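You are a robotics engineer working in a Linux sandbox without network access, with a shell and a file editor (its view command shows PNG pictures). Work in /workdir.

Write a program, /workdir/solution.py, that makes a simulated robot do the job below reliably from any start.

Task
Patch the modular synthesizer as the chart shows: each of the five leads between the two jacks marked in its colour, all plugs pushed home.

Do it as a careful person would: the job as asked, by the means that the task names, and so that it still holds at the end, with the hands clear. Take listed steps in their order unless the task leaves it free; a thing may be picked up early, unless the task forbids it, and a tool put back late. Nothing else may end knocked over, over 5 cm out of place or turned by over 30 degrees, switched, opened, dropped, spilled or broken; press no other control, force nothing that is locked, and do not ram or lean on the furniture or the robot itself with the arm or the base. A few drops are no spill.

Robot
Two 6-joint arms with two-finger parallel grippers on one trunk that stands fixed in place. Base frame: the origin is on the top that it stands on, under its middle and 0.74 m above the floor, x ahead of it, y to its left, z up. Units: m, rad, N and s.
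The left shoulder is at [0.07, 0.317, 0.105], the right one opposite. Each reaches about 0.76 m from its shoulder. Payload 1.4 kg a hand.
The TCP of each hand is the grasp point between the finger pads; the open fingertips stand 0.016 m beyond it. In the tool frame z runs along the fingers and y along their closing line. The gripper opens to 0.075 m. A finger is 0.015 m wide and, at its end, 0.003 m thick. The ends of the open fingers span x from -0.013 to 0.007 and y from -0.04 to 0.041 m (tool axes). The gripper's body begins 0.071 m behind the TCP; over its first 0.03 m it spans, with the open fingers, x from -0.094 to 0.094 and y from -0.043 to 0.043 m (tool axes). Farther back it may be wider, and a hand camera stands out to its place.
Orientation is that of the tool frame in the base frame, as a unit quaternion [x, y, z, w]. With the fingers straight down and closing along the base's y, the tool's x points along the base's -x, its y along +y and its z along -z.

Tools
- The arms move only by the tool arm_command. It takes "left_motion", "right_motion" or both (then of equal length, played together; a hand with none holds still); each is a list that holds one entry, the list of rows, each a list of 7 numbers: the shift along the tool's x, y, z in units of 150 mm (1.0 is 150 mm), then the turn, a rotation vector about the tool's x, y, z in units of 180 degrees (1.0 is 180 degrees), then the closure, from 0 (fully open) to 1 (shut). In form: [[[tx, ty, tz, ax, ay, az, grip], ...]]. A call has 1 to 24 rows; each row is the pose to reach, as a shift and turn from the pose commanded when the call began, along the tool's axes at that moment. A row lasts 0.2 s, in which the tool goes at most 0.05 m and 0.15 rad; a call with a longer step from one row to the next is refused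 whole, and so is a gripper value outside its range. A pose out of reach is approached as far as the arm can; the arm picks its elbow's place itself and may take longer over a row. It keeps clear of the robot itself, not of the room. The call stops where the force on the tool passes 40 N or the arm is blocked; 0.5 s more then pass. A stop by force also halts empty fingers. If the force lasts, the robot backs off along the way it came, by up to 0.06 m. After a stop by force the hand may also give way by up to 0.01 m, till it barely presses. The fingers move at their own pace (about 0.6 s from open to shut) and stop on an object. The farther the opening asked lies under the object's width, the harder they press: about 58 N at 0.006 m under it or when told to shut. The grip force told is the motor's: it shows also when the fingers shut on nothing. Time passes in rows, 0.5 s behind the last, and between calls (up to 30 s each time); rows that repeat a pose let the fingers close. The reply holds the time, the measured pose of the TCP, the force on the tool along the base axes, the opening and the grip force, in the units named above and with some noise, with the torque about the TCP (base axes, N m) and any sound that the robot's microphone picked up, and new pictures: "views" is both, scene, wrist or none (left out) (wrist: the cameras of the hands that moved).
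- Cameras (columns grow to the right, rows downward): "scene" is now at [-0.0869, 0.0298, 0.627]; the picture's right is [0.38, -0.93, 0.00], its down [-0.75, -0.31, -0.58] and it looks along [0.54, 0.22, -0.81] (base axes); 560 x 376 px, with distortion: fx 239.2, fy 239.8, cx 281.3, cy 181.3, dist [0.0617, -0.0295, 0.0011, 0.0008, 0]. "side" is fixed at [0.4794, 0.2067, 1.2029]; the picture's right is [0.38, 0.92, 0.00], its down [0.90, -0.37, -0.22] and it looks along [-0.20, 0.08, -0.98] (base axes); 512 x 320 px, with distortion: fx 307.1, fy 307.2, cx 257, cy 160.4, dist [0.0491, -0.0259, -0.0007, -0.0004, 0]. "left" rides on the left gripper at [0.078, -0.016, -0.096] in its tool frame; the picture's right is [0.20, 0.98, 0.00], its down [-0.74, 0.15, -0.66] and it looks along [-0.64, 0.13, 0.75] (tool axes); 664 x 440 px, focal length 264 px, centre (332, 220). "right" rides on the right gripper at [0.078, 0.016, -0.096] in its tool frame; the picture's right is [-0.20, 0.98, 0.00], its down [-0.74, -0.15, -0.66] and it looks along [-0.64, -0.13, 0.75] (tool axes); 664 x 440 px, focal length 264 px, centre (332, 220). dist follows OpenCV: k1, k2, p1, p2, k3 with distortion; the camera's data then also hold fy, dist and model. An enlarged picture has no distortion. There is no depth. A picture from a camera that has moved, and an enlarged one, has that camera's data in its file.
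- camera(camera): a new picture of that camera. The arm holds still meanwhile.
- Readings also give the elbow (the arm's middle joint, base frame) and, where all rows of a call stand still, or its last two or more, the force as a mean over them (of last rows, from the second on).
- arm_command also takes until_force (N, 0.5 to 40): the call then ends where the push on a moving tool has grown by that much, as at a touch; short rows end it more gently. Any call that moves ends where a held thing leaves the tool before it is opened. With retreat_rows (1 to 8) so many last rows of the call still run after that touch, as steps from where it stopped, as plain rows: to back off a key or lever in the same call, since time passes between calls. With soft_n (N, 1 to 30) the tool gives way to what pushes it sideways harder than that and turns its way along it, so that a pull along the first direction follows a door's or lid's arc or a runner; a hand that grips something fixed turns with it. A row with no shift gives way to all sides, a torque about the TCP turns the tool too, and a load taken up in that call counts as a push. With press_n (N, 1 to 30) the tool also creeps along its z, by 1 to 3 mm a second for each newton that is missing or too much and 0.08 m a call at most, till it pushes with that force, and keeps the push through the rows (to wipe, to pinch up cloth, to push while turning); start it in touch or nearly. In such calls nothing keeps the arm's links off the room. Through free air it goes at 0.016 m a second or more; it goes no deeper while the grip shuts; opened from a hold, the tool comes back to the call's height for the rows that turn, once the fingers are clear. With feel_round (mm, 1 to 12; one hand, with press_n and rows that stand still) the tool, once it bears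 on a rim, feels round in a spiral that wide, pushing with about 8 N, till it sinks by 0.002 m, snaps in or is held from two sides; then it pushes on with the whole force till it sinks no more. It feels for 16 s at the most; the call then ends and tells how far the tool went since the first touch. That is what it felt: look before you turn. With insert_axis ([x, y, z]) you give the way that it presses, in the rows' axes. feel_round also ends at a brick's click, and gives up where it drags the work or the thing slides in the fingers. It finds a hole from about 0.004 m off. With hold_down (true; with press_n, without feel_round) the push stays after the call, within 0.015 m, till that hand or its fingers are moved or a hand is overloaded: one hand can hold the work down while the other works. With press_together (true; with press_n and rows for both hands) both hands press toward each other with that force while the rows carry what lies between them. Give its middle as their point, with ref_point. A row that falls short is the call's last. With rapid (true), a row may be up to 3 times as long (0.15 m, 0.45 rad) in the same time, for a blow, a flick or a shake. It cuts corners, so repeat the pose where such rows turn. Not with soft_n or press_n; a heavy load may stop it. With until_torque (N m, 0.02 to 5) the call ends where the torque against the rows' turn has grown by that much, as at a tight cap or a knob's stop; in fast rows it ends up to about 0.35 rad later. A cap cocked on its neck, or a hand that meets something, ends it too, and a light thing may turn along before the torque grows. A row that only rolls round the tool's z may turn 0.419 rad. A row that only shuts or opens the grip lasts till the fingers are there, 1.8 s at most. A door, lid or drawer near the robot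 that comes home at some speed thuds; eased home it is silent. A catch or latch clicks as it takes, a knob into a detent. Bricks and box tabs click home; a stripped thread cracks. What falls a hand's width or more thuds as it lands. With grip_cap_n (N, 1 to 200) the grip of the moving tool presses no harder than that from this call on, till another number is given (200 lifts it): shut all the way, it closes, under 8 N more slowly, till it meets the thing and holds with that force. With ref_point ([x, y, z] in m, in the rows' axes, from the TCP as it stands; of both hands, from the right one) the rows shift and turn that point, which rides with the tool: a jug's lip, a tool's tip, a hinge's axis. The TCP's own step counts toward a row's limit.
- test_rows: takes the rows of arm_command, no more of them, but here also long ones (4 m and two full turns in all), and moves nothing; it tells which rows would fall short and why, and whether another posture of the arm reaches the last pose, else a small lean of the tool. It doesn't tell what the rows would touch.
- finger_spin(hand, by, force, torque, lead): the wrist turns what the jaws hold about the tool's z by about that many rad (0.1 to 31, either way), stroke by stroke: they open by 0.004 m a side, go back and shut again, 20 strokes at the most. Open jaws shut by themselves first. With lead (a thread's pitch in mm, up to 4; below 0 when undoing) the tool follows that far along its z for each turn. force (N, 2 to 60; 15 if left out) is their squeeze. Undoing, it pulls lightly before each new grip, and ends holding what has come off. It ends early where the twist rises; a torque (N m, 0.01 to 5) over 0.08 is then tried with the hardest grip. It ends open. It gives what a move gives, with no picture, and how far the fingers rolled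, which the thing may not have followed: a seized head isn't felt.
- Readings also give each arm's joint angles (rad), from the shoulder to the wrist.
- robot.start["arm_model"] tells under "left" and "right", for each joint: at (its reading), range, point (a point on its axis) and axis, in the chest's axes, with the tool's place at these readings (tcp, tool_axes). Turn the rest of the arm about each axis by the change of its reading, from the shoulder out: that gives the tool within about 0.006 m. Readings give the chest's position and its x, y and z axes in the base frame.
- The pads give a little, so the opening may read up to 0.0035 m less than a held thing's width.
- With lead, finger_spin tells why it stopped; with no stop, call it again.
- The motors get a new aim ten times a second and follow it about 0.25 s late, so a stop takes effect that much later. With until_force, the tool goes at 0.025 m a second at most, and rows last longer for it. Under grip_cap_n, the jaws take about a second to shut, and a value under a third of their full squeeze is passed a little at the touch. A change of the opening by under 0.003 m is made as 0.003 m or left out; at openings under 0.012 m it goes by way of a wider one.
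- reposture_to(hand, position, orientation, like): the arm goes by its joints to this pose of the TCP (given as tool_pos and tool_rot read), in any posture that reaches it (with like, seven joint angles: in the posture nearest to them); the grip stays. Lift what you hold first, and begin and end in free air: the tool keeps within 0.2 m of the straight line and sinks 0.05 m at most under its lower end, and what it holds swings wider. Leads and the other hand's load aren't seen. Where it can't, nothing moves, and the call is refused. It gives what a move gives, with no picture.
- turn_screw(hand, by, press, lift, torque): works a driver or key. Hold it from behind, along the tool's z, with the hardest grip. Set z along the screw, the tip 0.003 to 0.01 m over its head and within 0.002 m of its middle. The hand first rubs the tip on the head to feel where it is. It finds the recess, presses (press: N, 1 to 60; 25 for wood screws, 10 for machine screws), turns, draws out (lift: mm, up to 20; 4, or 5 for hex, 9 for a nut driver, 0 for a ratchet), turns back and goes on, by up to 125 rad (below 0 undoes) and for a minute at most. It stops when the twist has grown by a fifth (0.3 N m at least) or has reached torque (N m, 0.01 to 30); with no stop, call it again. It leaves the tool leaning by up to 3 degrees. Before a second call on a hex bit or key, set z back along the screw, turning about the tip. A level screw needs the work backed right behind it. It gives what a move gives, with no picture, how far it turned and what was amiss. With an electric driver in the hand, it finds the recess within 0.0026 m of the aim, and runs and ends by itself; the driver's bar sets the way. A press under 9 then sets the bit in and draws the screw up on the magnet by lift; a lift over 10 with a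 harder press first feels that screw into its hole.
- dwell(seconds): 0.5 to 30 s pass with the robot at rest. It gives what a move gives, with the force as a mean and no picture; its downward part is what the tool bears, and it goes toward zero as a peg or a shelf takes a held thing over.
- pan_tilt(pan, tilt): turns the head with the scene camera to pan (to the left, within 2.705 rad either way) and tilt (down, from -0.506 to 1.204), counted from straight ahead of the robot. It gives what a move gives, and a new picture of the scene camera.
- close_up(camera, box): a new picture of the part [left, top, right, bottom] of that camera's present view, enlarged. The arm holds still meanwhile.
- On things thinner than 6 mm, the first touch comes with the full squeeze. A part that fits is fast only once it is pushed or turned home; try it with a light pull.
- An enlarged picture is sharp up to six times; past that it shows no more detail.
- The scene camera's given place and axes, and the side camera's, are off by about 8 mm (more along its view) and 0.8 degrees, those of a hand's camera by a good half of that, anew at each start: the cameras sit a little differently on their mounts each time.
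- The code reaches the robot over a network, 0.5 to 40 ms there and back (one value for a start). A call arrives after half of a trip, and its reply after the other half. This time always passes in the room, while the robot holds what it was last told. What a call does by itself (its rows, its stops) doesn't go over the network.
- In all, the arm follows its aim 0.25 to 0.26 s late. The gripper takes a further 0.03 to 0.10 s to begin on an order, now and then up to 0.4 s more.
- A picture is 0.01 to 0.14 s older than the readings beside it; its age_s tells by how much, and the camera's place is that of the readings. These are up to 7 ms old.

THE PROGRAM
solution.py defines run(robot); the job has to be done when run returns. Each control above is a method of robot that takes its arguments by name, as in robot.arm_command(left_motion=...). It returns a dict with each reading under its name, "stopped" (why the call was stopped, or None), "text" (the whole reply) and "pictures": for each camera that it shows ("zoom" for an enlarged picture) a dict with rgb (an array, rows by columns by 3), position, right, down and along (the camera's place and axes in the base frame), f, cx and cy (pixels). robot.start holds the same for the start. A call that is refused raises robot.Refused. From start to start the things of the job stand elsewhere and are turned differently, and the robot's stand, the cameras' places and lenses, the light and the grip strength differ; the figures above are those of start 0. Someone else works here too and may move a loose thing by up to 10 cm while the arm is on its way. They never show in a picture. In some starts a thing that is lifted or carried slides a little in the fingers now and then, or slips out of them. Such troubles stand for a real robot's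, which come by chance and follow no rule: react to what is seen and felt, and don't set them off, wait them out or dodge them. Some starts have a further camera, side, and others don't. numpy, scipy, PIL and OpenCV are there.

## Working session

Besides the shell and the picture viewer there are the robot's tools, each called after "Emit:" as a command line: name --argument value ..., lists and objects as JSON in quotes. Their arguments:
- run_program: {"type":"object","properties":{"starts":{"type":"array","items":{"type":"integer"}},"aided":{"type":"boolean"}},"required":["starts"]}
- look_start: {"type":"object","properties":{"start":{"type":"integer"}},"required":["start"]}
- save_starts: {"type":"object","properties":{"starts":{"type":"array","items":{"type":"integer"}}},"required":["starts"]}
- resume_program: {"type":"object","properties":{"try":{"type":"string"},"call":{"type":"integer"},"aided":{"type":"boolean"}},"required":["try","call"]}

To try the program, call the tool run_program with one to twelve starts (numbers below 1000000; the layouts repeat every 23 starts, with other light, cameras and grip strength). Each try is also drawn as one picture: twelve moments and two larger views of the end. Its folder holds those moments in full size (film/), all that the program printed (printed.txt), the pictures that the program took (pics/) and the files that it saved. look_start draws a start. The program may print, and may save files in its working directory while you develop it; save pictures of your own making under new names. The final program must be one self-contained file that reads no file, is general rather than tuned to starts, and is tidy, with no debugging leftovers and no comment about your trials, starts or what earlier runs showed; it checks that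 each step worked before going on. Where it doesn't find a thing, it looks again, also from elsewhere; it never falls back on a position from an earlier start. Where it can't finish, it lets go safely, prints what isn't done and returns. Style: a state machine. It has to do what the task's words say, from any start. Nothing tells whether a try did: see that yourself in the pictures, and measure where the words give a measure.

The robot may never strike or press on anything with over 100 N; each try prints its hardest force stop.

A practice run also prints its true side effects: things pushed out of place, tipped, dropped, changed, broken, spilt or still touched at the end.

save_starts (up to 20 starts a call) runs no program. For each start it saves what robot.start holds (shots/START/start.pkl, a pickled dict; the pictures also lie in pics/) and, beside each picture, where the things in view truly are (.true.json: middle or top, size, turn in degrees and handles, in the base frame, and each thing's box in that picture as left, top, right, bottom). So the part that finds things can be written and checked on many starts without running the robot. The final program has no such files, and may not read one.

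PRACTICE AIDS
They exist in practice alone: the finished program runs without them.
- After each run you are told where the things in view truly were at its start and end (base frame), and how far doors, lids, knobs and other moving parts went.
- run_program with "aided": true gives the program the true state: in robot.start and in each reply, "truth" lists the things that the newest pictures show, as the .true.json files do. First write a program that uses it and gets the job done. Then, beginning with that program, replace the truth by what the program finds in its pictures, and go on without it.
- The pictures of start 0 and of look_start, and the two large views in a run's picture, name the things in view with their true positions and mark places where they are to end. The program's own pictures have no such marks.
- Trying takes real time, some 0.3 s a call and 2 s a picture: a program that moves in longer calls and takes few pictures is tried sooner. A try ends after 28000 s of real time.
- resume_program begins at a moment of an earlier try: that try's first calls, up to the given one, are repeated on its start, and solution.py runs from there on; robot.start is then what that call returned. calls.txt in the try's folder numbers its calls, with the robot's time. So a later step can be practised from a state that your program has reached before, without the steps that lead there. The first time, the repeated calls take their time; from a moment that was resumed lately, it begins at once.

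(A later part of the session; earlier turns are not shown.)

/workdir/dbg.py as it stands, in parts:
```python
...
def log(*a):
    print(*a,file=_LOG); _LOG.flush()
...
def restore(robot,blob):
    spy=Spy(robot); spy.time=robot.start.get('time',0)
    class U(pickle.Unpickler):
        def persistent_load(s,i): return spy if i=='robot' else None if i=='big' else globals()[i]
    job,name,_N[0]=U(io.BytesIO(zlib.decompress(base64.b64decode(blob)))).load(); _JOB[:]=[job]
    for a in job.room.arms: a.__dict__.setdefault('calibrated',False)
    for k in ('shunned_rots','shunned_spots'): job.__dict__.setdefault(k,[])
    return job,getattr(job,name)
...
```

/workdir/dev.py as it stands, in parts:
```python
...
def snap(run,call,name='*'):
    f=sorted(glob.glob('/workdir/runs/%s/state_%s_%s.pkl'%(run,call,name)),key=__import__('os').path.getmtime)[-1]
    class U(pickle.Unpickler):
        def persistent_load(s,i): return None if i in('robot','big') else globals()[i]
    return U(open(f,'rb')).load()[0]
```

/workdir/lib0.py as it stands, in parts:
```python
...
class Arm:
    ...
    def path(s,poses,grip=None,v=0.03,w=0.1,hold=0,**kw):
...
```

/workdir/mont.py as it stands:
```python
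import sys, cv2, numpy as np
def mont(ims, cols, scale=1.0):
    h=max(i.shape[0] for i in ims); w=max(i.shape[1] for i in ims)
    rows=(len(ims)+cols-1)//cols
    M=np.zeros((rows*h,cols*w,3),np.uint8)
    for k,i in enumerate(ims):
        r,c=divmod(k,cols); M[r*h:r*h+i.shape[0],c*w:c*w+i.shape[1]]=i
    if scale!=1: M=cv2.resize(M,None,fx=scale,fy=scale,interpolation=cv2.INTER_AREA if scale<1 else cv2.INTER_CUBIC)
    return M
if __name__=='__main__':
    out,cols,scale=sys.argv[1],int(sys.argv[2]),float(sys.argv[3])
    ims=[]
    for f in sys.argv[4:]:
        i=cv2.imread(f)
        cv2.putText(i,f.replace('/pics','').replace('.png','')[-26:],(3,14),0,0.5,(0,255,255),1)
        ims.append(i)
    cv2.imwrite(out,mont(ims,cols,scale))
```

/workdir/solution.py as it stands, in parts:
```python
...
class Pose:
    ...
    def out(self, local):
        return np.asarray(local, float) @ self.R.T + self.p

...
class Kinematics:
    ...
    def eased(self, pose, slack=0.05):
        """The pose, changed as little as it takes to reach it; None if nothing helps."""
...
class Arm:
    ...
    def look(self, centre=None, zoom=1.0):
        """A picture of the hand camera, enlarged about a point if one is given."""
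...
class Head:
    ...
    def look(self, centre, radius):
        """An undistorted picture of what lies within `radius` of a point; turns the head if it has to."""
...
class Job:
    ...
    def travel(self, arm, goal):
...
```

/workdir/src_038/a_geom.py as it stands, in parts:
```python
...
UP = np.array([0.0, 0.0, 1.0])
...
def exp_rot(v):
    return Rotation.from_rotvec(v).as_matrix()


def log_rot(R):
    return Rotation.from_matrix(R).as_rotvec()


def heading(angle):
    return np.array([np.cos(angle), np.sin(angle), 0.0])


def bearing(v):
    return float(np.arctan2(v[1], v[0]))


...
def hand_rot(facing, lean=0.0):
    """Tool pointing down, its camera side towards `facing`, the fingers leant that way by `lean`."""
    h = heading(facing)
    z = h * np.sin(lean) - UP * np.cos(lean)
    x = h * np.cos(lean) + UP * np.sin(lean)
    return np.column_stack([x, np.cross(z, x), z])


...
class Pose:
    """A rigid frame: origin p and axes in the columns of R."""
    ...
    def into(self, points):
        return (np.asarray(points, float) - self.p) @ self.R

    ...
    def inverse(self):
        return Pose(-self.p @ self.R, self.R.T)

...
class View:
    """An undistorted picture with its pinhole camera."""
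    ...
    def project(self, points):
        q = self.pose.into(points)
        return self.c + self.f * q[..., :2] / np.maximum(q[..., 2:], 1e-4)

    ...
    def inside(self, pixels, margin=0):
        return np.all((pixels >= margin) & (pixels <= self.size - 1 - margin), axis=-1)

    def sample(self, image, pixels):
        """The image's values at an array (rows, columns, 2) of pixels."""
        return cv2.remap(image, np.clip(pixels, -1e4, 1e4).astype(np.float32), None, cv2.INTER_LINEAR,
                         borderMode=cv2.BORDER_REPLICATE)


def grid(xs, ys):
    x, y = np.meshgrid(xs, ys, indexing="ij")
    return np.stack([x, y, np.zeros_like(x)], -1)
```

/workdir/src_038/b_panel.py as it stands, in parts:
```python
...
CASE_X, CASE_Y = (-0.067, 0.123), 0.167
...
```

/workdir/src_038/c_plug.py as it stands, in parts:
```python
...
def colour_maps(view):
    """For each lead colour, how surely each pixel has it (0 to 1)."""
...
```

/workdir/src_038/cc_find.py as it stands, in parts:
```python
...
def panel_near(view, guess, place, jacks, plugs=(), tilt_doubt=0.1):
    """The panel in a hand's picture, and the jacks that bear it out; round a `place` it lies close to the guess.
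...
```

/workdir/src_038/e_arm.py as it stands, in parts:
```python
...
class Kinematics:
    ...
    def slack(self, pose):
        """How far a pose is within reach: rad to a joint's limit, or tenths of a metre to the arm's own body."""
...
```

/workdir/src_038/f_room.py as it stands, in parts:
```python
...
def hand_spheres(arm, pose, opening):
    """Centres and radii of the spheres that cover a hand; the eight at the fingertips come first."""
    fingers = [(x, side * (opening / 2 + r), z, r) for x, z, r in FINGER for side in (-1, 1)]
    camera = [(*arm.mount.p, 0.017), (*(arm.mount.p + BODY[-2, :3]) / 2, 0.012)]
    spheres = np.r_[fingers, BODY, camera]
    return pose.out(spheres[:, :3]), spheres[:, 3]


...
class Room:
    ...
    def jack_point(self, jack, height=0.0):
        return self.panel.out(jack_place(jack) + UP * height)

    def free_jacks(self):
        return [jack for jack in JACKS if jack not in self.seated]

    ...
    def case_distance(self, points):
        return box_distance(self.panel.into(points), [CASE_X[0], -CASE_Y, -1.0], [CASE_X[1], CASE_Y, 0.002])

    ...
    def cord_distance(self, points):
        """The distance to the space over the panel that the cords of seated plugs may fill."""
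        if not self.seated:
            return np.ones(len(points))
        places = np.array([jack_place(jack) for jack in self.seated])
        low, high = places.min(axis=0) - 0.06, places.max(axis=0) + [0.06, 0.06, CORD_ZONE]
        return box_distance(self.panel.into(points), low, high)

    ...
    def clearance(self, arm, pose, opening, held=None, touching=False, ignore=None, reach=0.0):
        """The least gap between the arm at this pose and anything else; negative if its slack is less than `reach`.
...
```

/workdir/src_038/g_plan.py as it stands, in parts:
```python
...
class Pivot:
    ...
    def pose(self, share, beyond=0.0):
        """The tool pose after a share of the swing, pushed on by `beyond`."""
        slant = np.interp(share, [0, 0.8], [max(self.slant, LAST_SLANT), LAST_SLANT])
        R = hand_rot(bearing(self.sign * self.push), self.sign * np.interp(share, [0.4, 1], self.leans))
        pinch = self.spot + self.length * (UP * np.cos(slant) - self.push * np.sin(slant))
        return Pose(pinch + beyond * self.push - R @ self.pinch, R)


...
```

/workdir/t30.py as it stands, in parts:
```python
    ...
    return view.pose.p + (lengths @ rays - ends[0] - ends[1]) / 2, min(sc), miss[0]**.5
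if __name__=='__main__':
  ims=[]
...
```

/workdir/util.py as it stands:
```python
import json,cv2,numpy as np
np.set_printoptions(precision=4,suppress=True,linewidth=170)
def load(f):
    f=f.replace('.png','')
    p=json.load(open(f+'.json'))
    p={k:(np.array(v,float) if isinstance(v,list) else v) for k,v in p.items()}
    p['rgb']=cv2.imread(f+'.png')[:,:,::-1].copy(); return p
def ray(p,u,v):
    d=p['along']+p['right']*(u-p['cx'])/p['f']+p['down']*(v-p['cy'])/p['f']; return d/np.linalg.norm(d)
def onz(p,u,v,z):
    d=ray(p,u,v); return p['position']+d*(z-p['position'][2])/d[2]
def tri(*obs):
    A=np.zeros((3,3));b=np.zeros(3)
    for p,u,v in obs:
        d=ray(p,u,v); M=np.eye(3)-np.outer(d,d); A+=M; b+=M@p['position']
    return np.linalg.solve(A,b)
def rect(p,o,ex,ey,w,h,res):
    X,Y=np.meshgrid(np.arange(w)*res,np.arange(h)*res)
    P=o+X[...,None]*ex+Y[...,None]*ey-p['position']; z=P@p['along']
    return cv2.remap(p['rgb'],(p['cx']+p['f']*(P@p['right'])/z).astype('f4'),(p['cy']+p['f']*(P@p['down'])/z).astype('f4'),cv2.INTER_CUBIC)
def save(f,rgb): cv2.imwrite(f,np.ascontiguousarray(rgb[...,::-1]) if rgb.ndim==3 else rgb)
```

```bash
cd /workdir; cat > t51.py <<'E'
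from dev import *
job=snap('038_start41',1315,'finish'); room=job.room; L=job.left
zone=np.array([L.kin.base+r*heading(a)+UP*z for r in (0.06,0.1,0.15) for a in np.radians([-60,-30,0,30,60]) for z in (0.04,0.09,0.14)])
lens=L.lens; res=[]
for b,r,z,f,t in product(np.radians(np.arange(-60,61,15)),(0.15,0.18,0.21,0.24,0.27,0.3),(0.14,0.18,0.22,0.26),np.radians([66,80,95,110,130,180,230,250,265,280,294]),np.radians(np.arange(0,45,6))):
    R=exp_rot(np.cross(heading(b),UP)*t)@hand_rot(b+f)
    p=Pose(L.kin.base+r*heading(b)+UP*z,R)
    lens.pose=p*L.mount
    cov=(lens.inside(lens.project(zone),10)&(lens.pose.into(zone)[:,2]>0)).mean()
    if cov>0.6 and L.kin.slack(p)>0.05:
        cd=room.cord_distance(hand_spheres(L,p,0.01)[0]).min()
        if cd>0.0 and room.clearance(L,p,0.01)>0.02: res.append((cov,np.degrees([b,f,t]).round(),r,z,lens.pose.p.round(2),round(cd,3),round(L.kin.slack(p),2)))
res.sort(key=lambda x:-x[0]); print(len(res))
for r in res[:40]: print(r)
E
time python3 t51.py
```

```text
986
(np.float64(1.0), array([-60., 265.,  30.]), 0.15, 0.22, array([0.05, 0.16, 0.31]), np.float64(0.009), 0.09)
(np.float64(1.0), array([-60., 280.,  24.]), 0.18, 0.22, array([0.08, 0.12, 0.32]), np.float64(0.008), 0.1)
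(np.float64(1.0), array([-60., 294.,  24.]), 0.18, 0.22, array([0.1 , 0.11, 0.33]), np.float64(0.007), 0.09)
(np.float64(1.0), array([-60., 280.,  30.]), 0.18, 0.26, array([0.08, 0.13, 0.36]), np.float64(0.048), 0.05)
(np.float64(1.0), array([-60., 280.,  18.]), 0.21, 0.22, array([0.1 , 0.08, 0.32]), np.float64(0.009), 0.09)
(np.float64(1.0), array([-60., 294.,  18.]), 0.21, 0.22, array([0.12, 0.07, 0.32]), np.float64(0.008), 0.08)
(np.float64(1.0), array([-60., 280.,  18.]), 0.24, 0.22, array([0.12, 0.06, 0.32]), np.float64(0.009), 0.13)
(np.float64(1.0), array([-60., 294.,  18.]), 0.24, 0.22, array([0.13, 0.05, 0.32]), np.float64(0.008), 0.13)
(np.float64(1.0), array([-60., 280.,  24.]), 0.24, 0.26, array([0.11, 0.06, 0.36]), np.float64(0.048), 0.09)
(np.float64(1.0), array([-60., 294.,  24.]), 0.24, 0.26, array([0.13, 0.06, 0.37]), np.float64(0.047), 0.09)
(np.float64(1.0), array([-60., 280.,   6.]), 0.27, 0.18, array([0.14, 0.01, 0.28]), np.float64(0.006), 0.11)
(np.float64(1.0), array([-60., 294.,   6.]), 0.27, 0.18, array([0.16, 0.  , 0.28]), np.float64(0.005), 0.11)
(np.float64(1.0), array([-60., 280.,  12.]), 0.27, 0.22, array([0.14, 0.02, 0.32]), np.float64(0.017), 0.06)
(np.float64(1.0), array([-60., 294.,  12.]), 0.27, 0.22, array([0.15, 0.01, 0.32]), np.float64(0.016), 0.06)
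(np.float64(1.0), array([-60., 280.,   6.]), 0.3, 0.18, array([ 0.16, -0.01,  0.28]), np.float64(0.019), 0.11)
(np.float64(1.0), array([-60., 294.,   6.]), 0.3, 0.18, array([ 0.17, -0.02,  0.28]), np.float64(0.017), 0.12)
(np.float64(1.0), array([-60., 280.,  12.]), 0.3, 0.22, array([ 0.15, -0.01,  0.32]), np.float64(0.039), 0.07)
(np.float64(1.0), array([-60., 294.,  12.]), 0.3, 0.22, array([ 0.17, -0.02,  0.32]), np.float64(0.038), 0.08)
(np.float64(1.0), array([-45., 265.,  30.]), 0.15, 0.22, array([0.08, 0.16, 0.31]), np.float64(0.009), 0.09)
(np.float64(1.0), array([-45., 265.,  36.]), 0.15, 0.22, array([0.08, 0.17, 0.3 ]), np.float64(0.009), 0.14)
(np.float64(1.0), array([-45., 280.,  30.]), 0.15, 0.22, array([0.1 , 0.16, 0.32]), np.float64(0.008), 0.07)
(np.float64(1.0), array([-45., 265.,  42.]), 0.15, 0.26, array([0.07, 0.18, 0.34]), np.float64(0.049), 0.06)
(np.float64(1.0), array([-45., 265.,  24.]), 0.18, 0.22, array([0.11, 0.14, 0.31]), np.float64(0.009), 0.11)
(np.float64(1.0), array([-45., 280.,  24.]), 0.18, 0.22, array([0.13, 0.13, 0.32]), np.float64(0.008), 0.1)
(np.float64(1.0), array([-45., 294.,  24.]), 0.18, 0.22, array([0.15, 0.12, 0.33]), np.float64(0.007), 0.09)
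(np.float64(1.0), array([-45., 265.,  30.]), 0.18, 0.26, array([0.1 , 0.14, 0.35]), np.float64(0.049), 0.06)
(np.float64(1.0), array([-45., 280.,  30.]), 0.18, 0.26, array([0.12, 0.14, 0.36]), np.float64(0.048), 0.05)
(np.float64(1.0), array([-45., 280.,  36.]), 0.18, 0.26, array([0.11, 0.14, 0.35]), np.float64(0.048), 0.13)
(np.float64(1.0), array([-45., 294.,  36.]), 0.18, 0.26, array([0.13, 0.14, 0.36]), np.float64(0.047), 0.12)
(np.float64(1.0), array([-45., 280.,  18.]), 0.21, 0.22, array([0.16, 0.1 , 0.32]), np.float64(0.009), 0.09)
(np.float64(1.0), array([-45., 280.,  24.]), 0.21, 0.22, array([0.15, 0.11, 0.32]), np.float64(0.008), 0.18)
(np.float64(1.0), array([-45., 294.,  18.]), 0.21, 0.22, array([0.17, 0.09, 0.32]), np.float64(0.008), 0.08)
(np.float64(1.0), array([-45., 294.,  24.]), 0.21, 0.22, array([0.17, 0.1 , 0.33]), np.float64(0.007), 0.17)
(np.float64(1.0), array([-45., 280.,  30.]), 0.21, 0.26, array([0.14, 0.11, 0.36]), np.float64(0.048), 0.13)
(np.float64(1.0), array([-45., 294.,  30.]), 0.21, 0.26, array([0.16, 0.11, 0.37]), np.float64(0.047), 0.13)
(np.float64(1.0), array([-45., 280.,  18.]), 0.24, 0.22, array([0.18, 0.08, 0.32]), np.float64(0.009), 0.13)
(np.float64(1.0), array([-45., 294.,  18.]), 0.24, 0.22, array([0.2 , 0.07, 0.32]), np.float64(0.008), 0.13)
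(np.float64(1.0), array([-45., 280.,  24.]), 0.24, 0.26, array([0.17, 0.09, 0.36]), np.float64(0.048), 0.09)
(np.float64(1.0), array([-45., 294.,  24.]), 0.24, 0.26, array([0.19, 0.08, 0.37]), np.float64(0.047), 0.09)
(np.float64(1.0), array([-45., 280.,  12.]), 0.27, 0.22, array([0.21, 0.05, 0.32]), np.float64(0.009), 0.06)
real	0m4.171s
user	0m4.298s
sys	0m0.066s
```

```bash
cd /workdir; cat > resm.sh <<'E'
#!/bin/bash
# resm.sh EXP RUN:CALL ... : resume program for several moments (picks the snapshot by the robot's time)
cd /workdir
e=$1; shift
cat src/*.py dbg.py > solution.py
python3 - "$@" >> solution.py <<'P'
import glob,zlib,base64,sys,os,re
B={}
for a in sys.argv[1:]:
    run,call=a.split(':')
    f=sorted(glob.glob('runs/%s/state_%s_*.pkl'%(run,call)),key=os.path.getmtime)[-1]
    t=[float(l.split()[1]) for l in open('runs/%s/calls.txt'%run) if l.split() and l.split()[0]==call][0]
    print(f,t,file=sys.stderr); B[t]=base64.b64encode(zlib.compress(open(f,'rb').read()))
print('BLOBS=%r'%B)
print("def resumed(robot): return restore(robot,BLOBS[min(BLOBS,key=lambda t:abs(t-robot.start['time']))])")
P
cat exp/$e.py >> solution.py
python3 -m py_compile solution.py
E
chmod +x resm.sh; cat > exp/views.py <<'E'
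def run(robot):
    job,state=resumed(robot); L=job.left; _LIMIT[0]=10**5; out=[]
    L.jaws=0.012
    b0=0.0 if state.__name__=='finish' else 0.5
    for side in (1,-1):
        for k,off in enumerate((70,55,40,25)):
            for r in ((0.27,0.2),(0.2,0.27))[k%2]:
                b=b0+side*np.radians(off)
                p=L.kin.eased(Pose(L.kin.base+r*heading(b)+UP*0.25,hand_rot(b+side*np.radians(70))),0.06)
                if p is None or job.room.clearance(L,p,0.012)<0.015: log('skip',side,off,r); continue
                try: job.travel(L,p)
                except Hitch as e: log('HITCH',e); continue
                v=L.look(); out.append((side,off,r,v.rgb,v.pose.p,v.pose.R,v.f,v.c))
    pickle.dump(out,open('views.pkl','wb'))
E
./resm.sh views 038_start41:1315 038_start38:1216 038_start43:725 038_start40:1111; cat > t52.py <<'E'
from dev import *
for run,c,n,b0 in (('038_start41',1315,'finish',0),('038_start43',725,'search',.5)):
    job=snap(run,c,n); room=job.room; L=job.left
    for side in (1,-1):
        for k,off in enumerate((70,55,40,25)):
            for r in ((0.27,0.2),(0.2,0.27))[k%2]:
                b=b0+side*np.radians(off)
                p=L.kin.eased(Pose(L.kin.base+r*heading(b)+UP*0.25,hand_rot(b+side*np.radians(70))),0.06)
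                print(side,off,r,p and (p.p,np.degrees(np.arccos(-p.R[2,2])).round(),round(room.clearance(L,p,0.012),3),p.out(L.mount.p).round(2)))
E
python3 t52.py
```

```text
1 70 0.27 (array([0.1523, 0.5537, 0.25  ]), np.float64(21.0), 0.179, array([0.07, 0.56, 0.34]))
1 70 0.2 (array([0.1284, 0.4879, 0.25  ]), np.float64(27.0), 0.114, array([0.03, 0.49, 0.33]))
1 55 0.2 (array([0.1747, 0.4638, 0.25  ]), np.float64(27.0), 0.129, array([0.08, 0.49, 0.33]))
1 55 0.27 (array([0.2149, 0.5212, 0.25  ]), np.float64(21.0), 0.166, array([0.13, 0.55, 0.34]))
1 40 0.27 (array([0.2668, 0.4736, 0.25  ]), np.float64(21.0), 0.143, array([0.2 , 0.52, 0.34]))
1 40 0.2 (array([0.2132, 0.4286, 0.25  ]), np.float64(27.0), 0.125, array([0.13, 0.48, 0.33]))
1 25 0.2 (array([0.2413, 0.3845, 0.25  ]), np.float64(27.0), 0.126, array([0.18, 0.45, 0.33]))
1 25 0.27 (array([0.3047, 0.4141, 0.25  ]), np.float64(21.0), 0.111, array([0.25, 0.48, 0.34]))
-1 70 0.27 (array([0.1523, 0.0463, 0.25  ]), np.float64(21.0), 0.03, array([0.09, 0.01, 0.35]))
-1 70 0.2 (array([0.1284, 0.1121, 0.25  ]), np.float64(27.0), 0.046, array([0.06, 0.09, 0.35]))
-1 55 0.2 (array([0.1747, 0.1362, 0.25  ]), np.float64(27.0), 0.087, array([0.11, 0.09, 0.35]))
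-1 55 0.27 (array([0.2149, 0.0788, 0.25  ]), np.float64(21.0), 0.105, array([0.16, 0.03, 0.35]))
-1 40 0.27 (array([0.2668, 0.1264, 0.25  ]), np.float64(21.0), 0.119, array([0.23, 0.07, 0.35]))
-1 40 0.2 (array([0.2132, 0.1714, 0.25  ]), np.float64(27.0), 0.12, array([0.16, 0.11, 0.35]))
-1 25 0.2 (array([0.2413, 0.2155, 0.25  ]), np.float64(27.0), 0.119, array([0.21, 0.15, 0.35]))
-1 25 0.27 (array([0.3047, 0.1859, 0.25  ]), np.float64(21.0), 0.114, array([0.28, 0.12, 0.35]))
1 70 0.27 (array([0.0195, 0.5667, 0.25  ]), np.float64(21.0), 0.177, array([-0.06,  0.53,  0.34]))
1 70 0.2 (array([0.03  , 0.4975, 0.25  ]), np.float64(27.0), 0.101, array([-0.06,  0.45,  0.33]))
1 55 0.2 (array([0.0822, 0.4986, 0.25  ]), np.float64(27.0), 0.101, array([-0.01,  0.48,  0.33]))
1 55 0.27 (array([0.09  , 0.5681, 0.25  ]), np.float64(21.0), 0.176, array([-0.  ,  0.55,  0.34]))
1 40 0.27 (array([0.1584, 0.5513, 0.25  ]), np.float64(21.0), 0.179, array([0.07, 0.56, 0.34]))
1 40 0.2 (array([0.1329, 0.4861, 0.25  ]), np.float64(27.0), 0.116, array([0.03, 0.49, 0.33]))
1 25 0.2 (array([0.1786, 0.4609, 0.25  ]), np.float64(27.0), 0.141, array([0.08, 0.49, 0.33]))
1 25 0.27 (array([0.2201, 0.5173, 0.25  ]), np.float64(21.0), 0.178, array([0.13, 0.55, 0.34]))
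-1 70 0.27 (array([0.2628, 0.1214, 0.25  ]), np.float64(21.0), 0.145, array([0.22, 0.06, 0.35]))
-1 70 0.2 (array([0.2102, 0.1677, 0.25  ]), np.float64(27.0), 0.125, array([0.16, 0.11, 0.35]))
-1 55 0.2 (array([0.2393, 0.211 , 0.25  ]), np.float64(27.0), 0.122, array([0.2 , 0.14, 0.35]))
-1 55 0.27 (array([0.302, 0.18 , 0.25 ]), np.float64(21.0), 0.109, array([0.28, 0.11, 0.35]))
-1 40 0.27 (array([0.3248, 0.2467, 0.25  ]), np.float64(21.0), 0.089, array([0.32, 0.17, 0.35]))
-1 40 0.2 (array([0.2562, 0.2604, 0.25  ]), np.float64(27.0), 0.128, array([0.24, 0.18, 0.35]))
-1 25 0.2 (array([0.2597, 0.3125, 0.25  ]), np.float64(27.0), 0.133, array([0.26, 0.23, 0.35]))
-1 25 0.27 (array([0.3296, 0.317 , 0.25  ]), np.float64(21.0), 0.084, array([0.34, 0.24, 0.35]))
runs/038_start41/state_1315_finish.pkl 1340.4
runs/038_start38/state_1216_finish.pkl 1171.2
runs/038_start43/state_725_search.pkl 737.4
runs/038_start40/state_1111_search.pkl 1117.3
```

Emit:
resume_program --try "038_start41" --call 1315 --aided true

```text
start 41: the program ran to its end; ended at 1401 s after 84 calls; force stops 0; side effects: ms yellow lead is still touched; picture: runs/039_start41/film.png
truly, at the start (base frame, m): red patch lead middle [0.323, 0.813, 0.003]; red patch plug middle [0.295, 0.691, 0.007], turned 160.0 degrees; red patch plug middle [0.258, 0.706, 0.007], turned 160.0 degrees; yellow patch lead middle [0.28, -0.253, 0.003]; yellow patch plug middle [0.265, -0.129, 0.007], turned -1.0 degrees; yellow patch plug middle [0.305, -0.131, 0.007], turned 74.0 degrees; green patch lead middle [0.417, 0.816, 0.003]; green patch plug middle [0.395, 0.693, 0.007], turned 163.0 degrees; green patch plug middle [0.358, 0.706, 0.007], turned 163.0 degrees; blue patch lead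 middle [0.324, -0.151, 0.003]; blue patch plug middle [0.332, -0.027, 0.007], turned -23.0 degrees; blue patch plug middle [0.365, -0.049, 0.007], turned -34.0 degrees; purple patch lead middle [0.444, -0.219, 0.003]; purple patch plug middle [0.417, -0.097, 0.007], turned 5.0 degrees; purple patch plug middle [0.457, -0.095, 0.007], turned 5.0 degrees; maple block middle [0.66, 0.01, 0.135], turned 90.0 degrees
truly, at the end (base frame, m): red patch lead middle [0.203, 0.381, 0.09]; red patch plug middle [0.259, 0.335, 0.074], turned 90.0 degrees; red patch plug middle [0.173, 0.401, 0.074], turned -117.0 degrees; yellow patch lead middle [0.152, 0.327, 0.092]; yellow patch plug middle [0.212, 0.275, 0.074], turned -80.0 degrees; yellow patch plug middle [0.171, 0.339, 0.074], turned 119.0 degrees; green patch lead middle [0.238, 0.265, 0.108]; green patch plug middle [0.215, 0.337, 0.074], turned 64.0 degrees; green patch plug middle [0.251, 0.149, 0.074], turned 21.0 degrees; blue patch lead middle [0.256, 0.131, 0.158]; blue patch plug middle [0.253, 0.211, 0.074], turned -91.0 degrees; blue patch plug middle [0.207, 0.151, 0.074], turned 113.0 degrees; purple patch lead middle [0.207, 0.277, 0.112]; purple patch plug middle [0.168, 0.277, 0.074], turned -129.0 degrees; purple patch plug middle [0.165, 0.215, 0.074], turned -82.0 degrees; patch chart middle [0.434, 0.291, 0.144], turned -89.0 degrees
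```

Emit:
resume_program --try "038_start43" --call 725 --aided true

```text
start 43: the program ran to its end; ended at 791 s after 71 calls; force stops 0; side effects: none; picture: runs/040_start43/film.png
truly, at the start (base frame, m): red patch lead middle [0.27, 0.766, 0.003]; red patch plug middle [0.282, 0.641, 0.007], turned 178.0 degrees; red patch plug middle [0.242, 0.643, 0.007], turned 179.0 degrees; yellow patch lead middle [0.309, -0.251, 0.004]; yellow patch plug middle [0.25, -0.14, 0.007], turned 22.0 degrees; yellow patch plug middle [0.279, -0.131, 0.007], turned 15.0 degrees; green patch lead middle [0.457, 0.687, 0.003]; green patch plug middle [0.453, 0.562, 0.007], turned 171.0 degrees; green patch plug middle [0.414, 0.569, 0.007], turned 171.0 degrees; blue patch lead middle [0.35, -0.258, 0.004]; blue patch plug middle [0.347, -0.137, 0.007], turned 1.0 degrees; blue patch plug middle [0.386, -0.136, 0.007], turned 162.0 degrees; purple patch lead middle [0.486, -0.146, 0.003]; purple patch plug middle [0.432, -0.033, 0.007], turned 18.0 degrees; purple patch plug middle [0.471, -0.022, 0.007], turned 18.0 degrees; modular synthesizer middle [0.229, 0.221, 0.04], turned -86.0 degrees
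truly, at the end (base frame, m): red patch lead middle [0.27, 0.766, 0.003]; red patch plug middle [0.282, 0.641, 0.007], turned 178.0 degrees; red patch plug middle [0.242, 0.643, 0.007], turned 179.0 degrees; yellow patch lead middle [0.197, 0.29, 0.101]; yellow patch plug middle [0.155, 0.278, 0.074], turned -173.0 degrees; yellow patch plug middle [0.203, 0.219, 0.074], turned -46.0 degrees; green patch lead middle [0.192, 0.365, 0.074]; green patch plug middle [0.199, 0.281, 0.074], turned -96.0 degrees; green patch plug middle [0.32, 0.406, 0.007], turned 105.0 degrees; blue patch lead middle [0.202, -0.06, 0.003]; blue patch plug middle [0.301, 0.034, 0.007], turned -52.0 degrees; blue patch plug middle [0.328, -0.062, 0.007], turned -74.0 degrees; purple patch lead middle [0.217, 0.21, 0.106]; purple patch plug middle [0.159, 0.216, 0.074], turned -10.0 degrees; purple patch plug middle [0.163, 0.155, 0.074], turned -63.0 degrees; patch chart middle [0.428, 0.269, 0.144], turned -90.0 degrees
```

```bash
cd /workdir; ls -lt --time-style=full-iso runs | head -4
```

```text
total 760
drwxr-xr-x 4 agent agent  4096 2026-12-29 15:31:34.348874205 +0000 040_start43
drwxr-xr-x 4 agent agent  4096 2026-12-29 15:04:42.856806235 +0000 039_start41
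drwxr-xr-x 4 agent agent 12288 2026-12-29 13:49:45.504616544 +0000 038_start40
```

```bash
cd /workdir
cat > t53.py <<'E'
from dev import *
def views(run):
    out=[]
    for side,off,r,rgb,p,R,f,c in pickle.load(open('runs/%s/views.pkl'%run,'rb')):
        v=View.__new__(View); v.rgb,v.pose,v.f,v.c,v.size,v.tag=rgb,Pose(p,R),f,c,np.array(rgb.shape[1::-1]),(side,off,r); out.append(v)
    return out
if __name__=='__main__':
    ims=[]
    for run in ('039_start41','040_start43'):
        V_=views(run)
        for k in (0,3,5,7,8,11,13,15):
            v=V_[k]; im=v.rgb[...,::-1].copy(); cv2.putText(im,str(v.tag),(3,22),0,0.8,(0,255,255),2); ims.append(im)
    cv2.imwrite('v/a.png',mont(ims,4,0.62))
E
python3 t53.py
```

```text
(no output)
```

View /workdir/v/a.png

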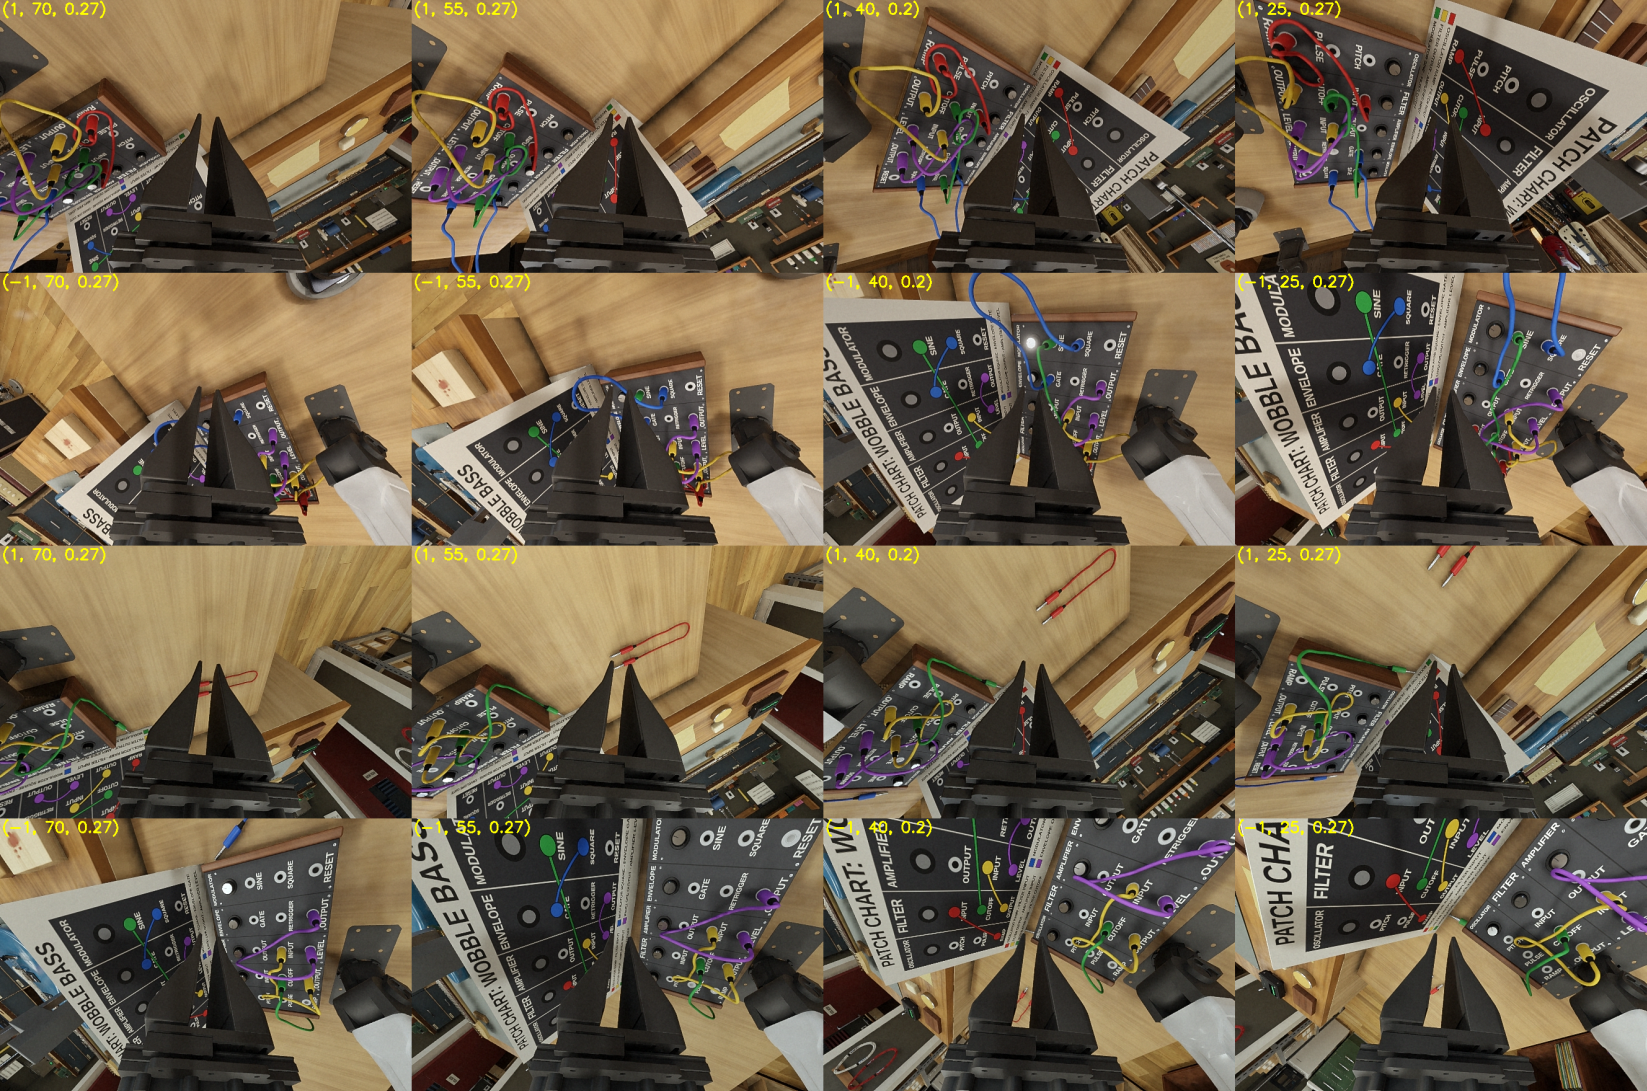

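```bash
cd /workdir; cat > t54.py <<'E'
from t53 import *
for run,src,c,n in (('039_start41','038_start41',1315,'finish'),('040_start43','038_start43',725,'search')):
    job=snap(src,c,n); room=job.room
    plugs=[(j,room.seated[j]) for j in job.home]
    print(run,room.panel.p,np.degrees(bearing(room.panel.R[:,0])))
    for v in views(run):
        t=time.time()
        place=room.panel.out([0,0.06*v.tag[0],0])
        p,seen=panel_near(v,room.panel,place,room.free_jacks(),plugs)
        print(v.tag,'shift',((p.out([-0.044,0.03,0.04])-room.panel.out([-0.044,0.03,0.04]))*1e3).round(1),'rot',np.degrees(log_rot(room.panel.R.T@p.R)).round(1),len(seen),list(seen),'%.1fs'%(time.time()-t))
E
python3 t54.py
```

```text
039_start41 [0.2129 0.2736 0.066 ] -2.4835279099375773
(1, 70, 0.27) shift [-17.7   6.7  -3. ] rot [ 1.7  2.6 -2.5] 4 [(0, 0), (0, 1), (2, 0), (3, 1)] 1.1s
(1, 70, 0.2) shift [-14.    6.   -3.6] rot [ 1.7  2.7 -2.2] 4 [(0, 0), (0, 1), (2, 0), (3, 1)] 1.1s
(1, 55, 0.2) shift [-10.2   8.8  -2.5] rot [ 2.1  2.1 -2.4] 5 [(0, 0), (0, 1), (2, 0), (3, 1), (4, 2)] 1.1s
(1, 55, 0.27) shift [-12.6  10.1  -2.2] rot [ 1.8  2.1 -2.3] 5 [(0, 0), (0, 1), (2, 0), (3, 1), (4, 2)] 1.0s
(1, 40, 0.27) shift [-8.  12.5 -0.7] rot [ 2.3  1.8 -2.6] 4 [(0, 0), (0, 1), (2, 0), (3, 1)] 1.0s
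(1, 40, 0.2) shift [-5.8 10.5 -2.1] rot [ 2.2  1.5 -2.4] 4 [(0, 0), (0, 1), (2, 0), (4, 2)] 1.0s
(1, 25, 0.2) shift [-1.3 11.  -0.2] rot [ 2.2  0.7 -2.4] 3 [(0, 0), (0, 1), (4, 2)] 1.1s
(1, 25, 0.27) shift [-2.5 13.6  0.2] rot [ 2.2  1.  -2.6] 4 [(0, 0), (0, 1), (2, 0), (3, 1)] 1.0s
(-1, 70, 0.27) shift [17.  -1.3  4.9] rot [ 0.7 -1.1 -2.1] 3 [(0, 1), (3, 1), (4, 2)] 1.1s
(-1, 70, 0.2) shift [14.6 -1.4  6.5] rot [ 0.2 -0.7 -2. ] 5 [(3, 1), (4, 2), (1, 2), (2, 2), (3, 2)] 1.4s
(-1, 55, 0.2) shift [13.2  2.7  6.2] rot [ 1.1 -0.2 -1.9] 6 [(3, 1), (4, 2), (1, 2), (2, 2), (3, 2), (4, 1)] 1.5s
(-1, 55, 0.27) shift [14.9  2.7  5.2] rot [ 1.1 -0.7 -2.1] 6 [(3, 1), (4, 2), (4, 0), (2, 2), (3, 2), (4, 1)] 1.6s
(-1, 40, 0.27) shift [11.5  8.4  1.8] rot [ 1.4 -1.6 -2.2] 3 [(2, 0), (3, 1), (4, 2)] 1.1s
(-1, 40, 0.2) shift [10.   6.3  4.1] rot [ 1.7 -0.2 -1.9] 8 [(3, 1), (4, 2), (1, 2), (2, 1), (3, 0), (2, 2), (3, 2), (4, 1)] 1.5s
(-1, 25, 0.2) shift [5.4 9.6 0.4] rot [ 1.7 -1.3 -1.9] 3 [(2, 0), (3, 1), (4, 2)] 1.1s
(-1, 25, 0.27) shift [ 6.9 10.5  0.6] rot [ 1.7 -1.4 -2.4] 3 [(2, 0), (3, 1), (4, 2)] 1.0s
040_start43 [0.206  0.2213 0.066 ] 4.224866652310983
(1, 70, 0.27) shift [20.2 -6.1  7.1] rot [-1.  -0.6  1.3] 4 [(0, 0), (0, 1), (0, 2), (1, 0)] 0.6s
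(1, 70, 0.2) shift [18.6 -7.5  4.1] rot [-1.  -1.3  1.1] 5 [(0, 0), (0, 1), (0, 2), (1, 0), (2, 0)] 0.6s
(1, 55, 0.2) shift [ 15.  -10.4   5.5] rot [-1.7 -0.6  1.1] 6 [(0, 0), (0, 1), (0, 2), (1, 0), (3, 0), (4, 0)] 0.7s
(1, 55, 0.27) shift [17.7 -9.   6.6] rot [-1.5 -0.3  1.6] 5 [(0, 0), (0, 1), (0, 2), (1, 0), (3, 0)] 0.6s
(1, 40, 0.27) shift [ 13.7 -11.8   6.7] rot [-1.6  0.   1.4] 7 [(0, 0), (0, 1), (0, 2), (1, 0), (3, 0), (3, 1), (4, 0)] 0.7s
(1, 40, 0.2) shift [ 12.  -12.1   4.2] rot [-2.1 -0.3  1.1] 8 [(0, 0), (0, 1), (0, 2), (1, 0), (3, 0), (3, 1), (4, 0), (4, 1)] 0.7s
(1, 25, 0.2) shift [  7.5 -13.2   3.9] rot [-2.3  0.5  1. ] 9 [(0, 0), (0, 1), (0, 2), (1, 0), (3, 0), (3, 1), (4, 0), (4, 1), (4, 2)] 0.7s
(1, 25, 0.27) shift [  9.6 -13.3   6.4] rot [-2.1  0.5  1.5] 8 [(0, 0), (0, 1), (0, 2), (1, 0), (2, 0), (3, 0), (4, 0), (4, 1)] 0.7s
(-1, 70, 0.27) shift [-10.7  -4.    1.2] rot [-0.1  2.9  1.6] 9 [(0, 0), (0, 2), (1, 0), (2, 0), (3, 0), (3, 1), (4, 0), (4, 1), (4, 2)] 0.7s
(-1, 70, 0.2) shift [-9.3 -3.3 -2.2] rot [-0.2  3.1  1.6] 9 [(0, 1), (0, 2), (1, 0), (2, 0), (3, 0), (3, 1), (4, 0), (4, 1), (4, 2)] 0.7s
(-1, 55, 0.2) shift [-6.6 -6.9 -0.8] rot [-1.1  2.8  1.5] 7 [(0, 0), (0, 1), (0, 2), (1, 0), (2, 0), (3, 0), (3, 1)] 0.7s
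(-1, 55, 0.27) shift [-7.8 -8.7  1.6] rot [-0.8  2.7  1.5] 10 [(0, 0), (0, 1), (0, 2), (1, 0), (2, 0), (3, 0), (3, 1), (4, 0), (4, 1), (4, 2)] 0.7s
(-1, 40, 0.27) shift [ -4.5 -11.2   3.1] rot [-1.3  2.5  1.7] 7 [(0, 0), (0, 1), (0, 2), (1, 0), (2, 0), (3, 0), (3, 1)] 0.7s
(-1, 40, 0.2) shift [ -3.7 -10.1   0.6] rot [-1.4  2.6  1.5] 7 [(0, 0), (0, 1), (0, 2), (1, 0), (2, 0), (3, 0), (3, 1)] 0.7s
(-1, 25, 0.2) shift [  0.8 -12.5   1.3] rot [-1.6  2.2  1.5] 5 [(0, 0), (0, 1), (0, 2), (1, 0), (2, 0)] 0.6s
(-1, 25, 0.27) shift [  0.6 -14.2   4.4] rot [-1.6  2.2  1.4] 6 [(0, 0), (0, 1), (0, 2), (1, 0), (2, 0), (3, 0)] 0.6s
```

```bash
cd /workdir; cat > t55.py <<'E'
from t53 import *
import matplotlib; matplotlib.use('Agg')
import matplotlib.pyplot as plt
def registered(run,src,c,n):
    job=snap(src,c,n); room=job.room; plugs=[(j,room.seated[j]) for j in job.home]; out=[]
    for v in views(run):
        p,seen=panel_near(v,room.panel,room.panel.out([0,0.06*v.tag[0],0]),room.free_jacks(),plugs)
        v.pose=room.panel*p.inverse()*v.pose; out.append(v)
    return job,out
if __name__=='__main__':
    D=[registered(*a) for a in (('039_start41','038_start41',1315,'finish'),('040_start43','038_start43',725,'search'))]
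    pickle.dump([[(v.tag,v.rgb,v.pose.p,v.pose.R,v.f,v.c) for v in vs] for j,vs in D],open('v/reg.pkl','wb'))
E
python3 -c "import matplotlib" ; sed -i '/matplotlib/d' t55.py; python3 t55.py
cat > t56.py <<'E'
from dev import *
def reg(k):
    out=[]
    for tag,rgb,p,R,f,c in pickle.load(open('v/reg.pkl','rb'))[k]:
        v=View.__new__(View); v.rgb,v.pose,v.f,v.c,v.size,v.tag=rgb,Pose(p,R),f,c,np.array(rgb.shape[1::-1]),tag; out.append(v)
    return out
BGR=dict(red=(0,0,255),yellow=(0,220,220),green=(0,200,0),blue=(255,100,0),purple=(220,0,200))
def plot(clouds,room,title='',extra=()):
    S=1500; im=np.full((520+330,820,3),30,np.uint8)
    top=lambda p:(int((0.54-p[1])*S),int((0.37-p[0])*S)); side=lambda p:(int((0.54-p[1])*S),int(845-p[2]*S))
    cs=room.panel.out([[x,y,0] for x,y in ((CASE_X[0],CASE_Y),(CASE_X[1],CASE_Y),(CASE_X[1],-CASE_Y),(CASE_X[0],-CASE_Y))])
    cv2.polylines(im,[np.array([top(c) for c in cs])],True,(128,128,128)); cv2.circle(im,top([0.06,0.3]),int(0.05*S),(128,128,128)); cv2.circle(im,top([0.06,0.3]),int(0.075*S),(80,80,80))
    cv2.line(im,side(cs[0]),side(cs[2]),(128,128,128))
    for j in room.seated: cv2.circle(im,top(room.jack_point(j)),10,BGR[room.seated[j]])
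    for col,P in clouds.items():
        for p in P: cv2.circle(im,top(p),1,BGR[col],-1); cv2.circle(im,side(p),1,BGR[col],-1)
    for a,b,c in extra: cv2.line(im,top(a),top(b),c,1); cv2.line(im,side(a),side(b),c,1)
    cv2.putText(im,title,(3,22),0,0.7,(255,255,255),1)
    return im
def votes(views,room,colour,P):
    n=0
    for v in views:
        px=v.project(P); m=colour_maps(v)[colour]
        m=cv2.dilate(m,np.ones((3,3),np.uint8))
        n=n+v.sample(m,px)*v.inside(px)*(v.pose.into(P)[...,2]>0.03)
    return n
if __name__=='__main__':
    ims=[]
    for k,(src,c,n) in enumerate((('038_start41',1315,'finish'),('038_start43',725,'search'))):
        room=snap(src,c,n).room; vs=reg(k)
        g=grid(np.arange(-0.17,0.14,0.003),np.arange(-0.25,0.25,0.003)).reshape(-1,1,3)+np.arange(-0.064,0.14,0.003)[None,:,None]*UP
        P=room.panel.out(g)
        for sel,need in (((2,4,6,10,12,14),3.3),((1,2,5,9,10,13),3.3),((1,2,5,9,10,13),2.7)):
            t=time.time(); sub=[vs[i] for i in sel]
            free=room.case_distance(P)>-0.002
            clouds={col:P[(votes(sub,room,col,P)>need)&free] for col in set(room.seated.values())}
            print(time.time()-t,{c:len(p) for c,p in clouds.items()})
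            ims.append(plot(clouds,room,str([v.tag for v in sub[:3]])+str(need)))
    cv2.imwrite('v/a.png',mont(ims,3,0.66))
E
python3 t56.py
```

```text
2.159012794494629 {'green': 2951, 'yellow': 2484, 'purple': 2909, 'red': 975, 'blue': 1922}
2.1853818893432617 {'green': 1366, 'yellow': 2513, 'purple': 2139, 'red': 1293, 'blue': 1661}
2.149961471557617 {'green': 5929, 'yellow': 7424, 'purple': 6063, 'red': 4624, 'blue': 4267}
1.3686904907226562 {'yellow': 2627, 'purple': 2237, 'green': 2025}
1.3286023139953613 {'yellow': 2604, 'purple': 2242, 'green': 2057}
1.2959470748901367 {'yellow': 5899, 'purple': 6172, 'green': 6229}Traceback (most recent call last):
  File "<string>", line 1, in <module>
    import matplotlib
ModuleNotFoundError: No module named 'matplotlib'
```

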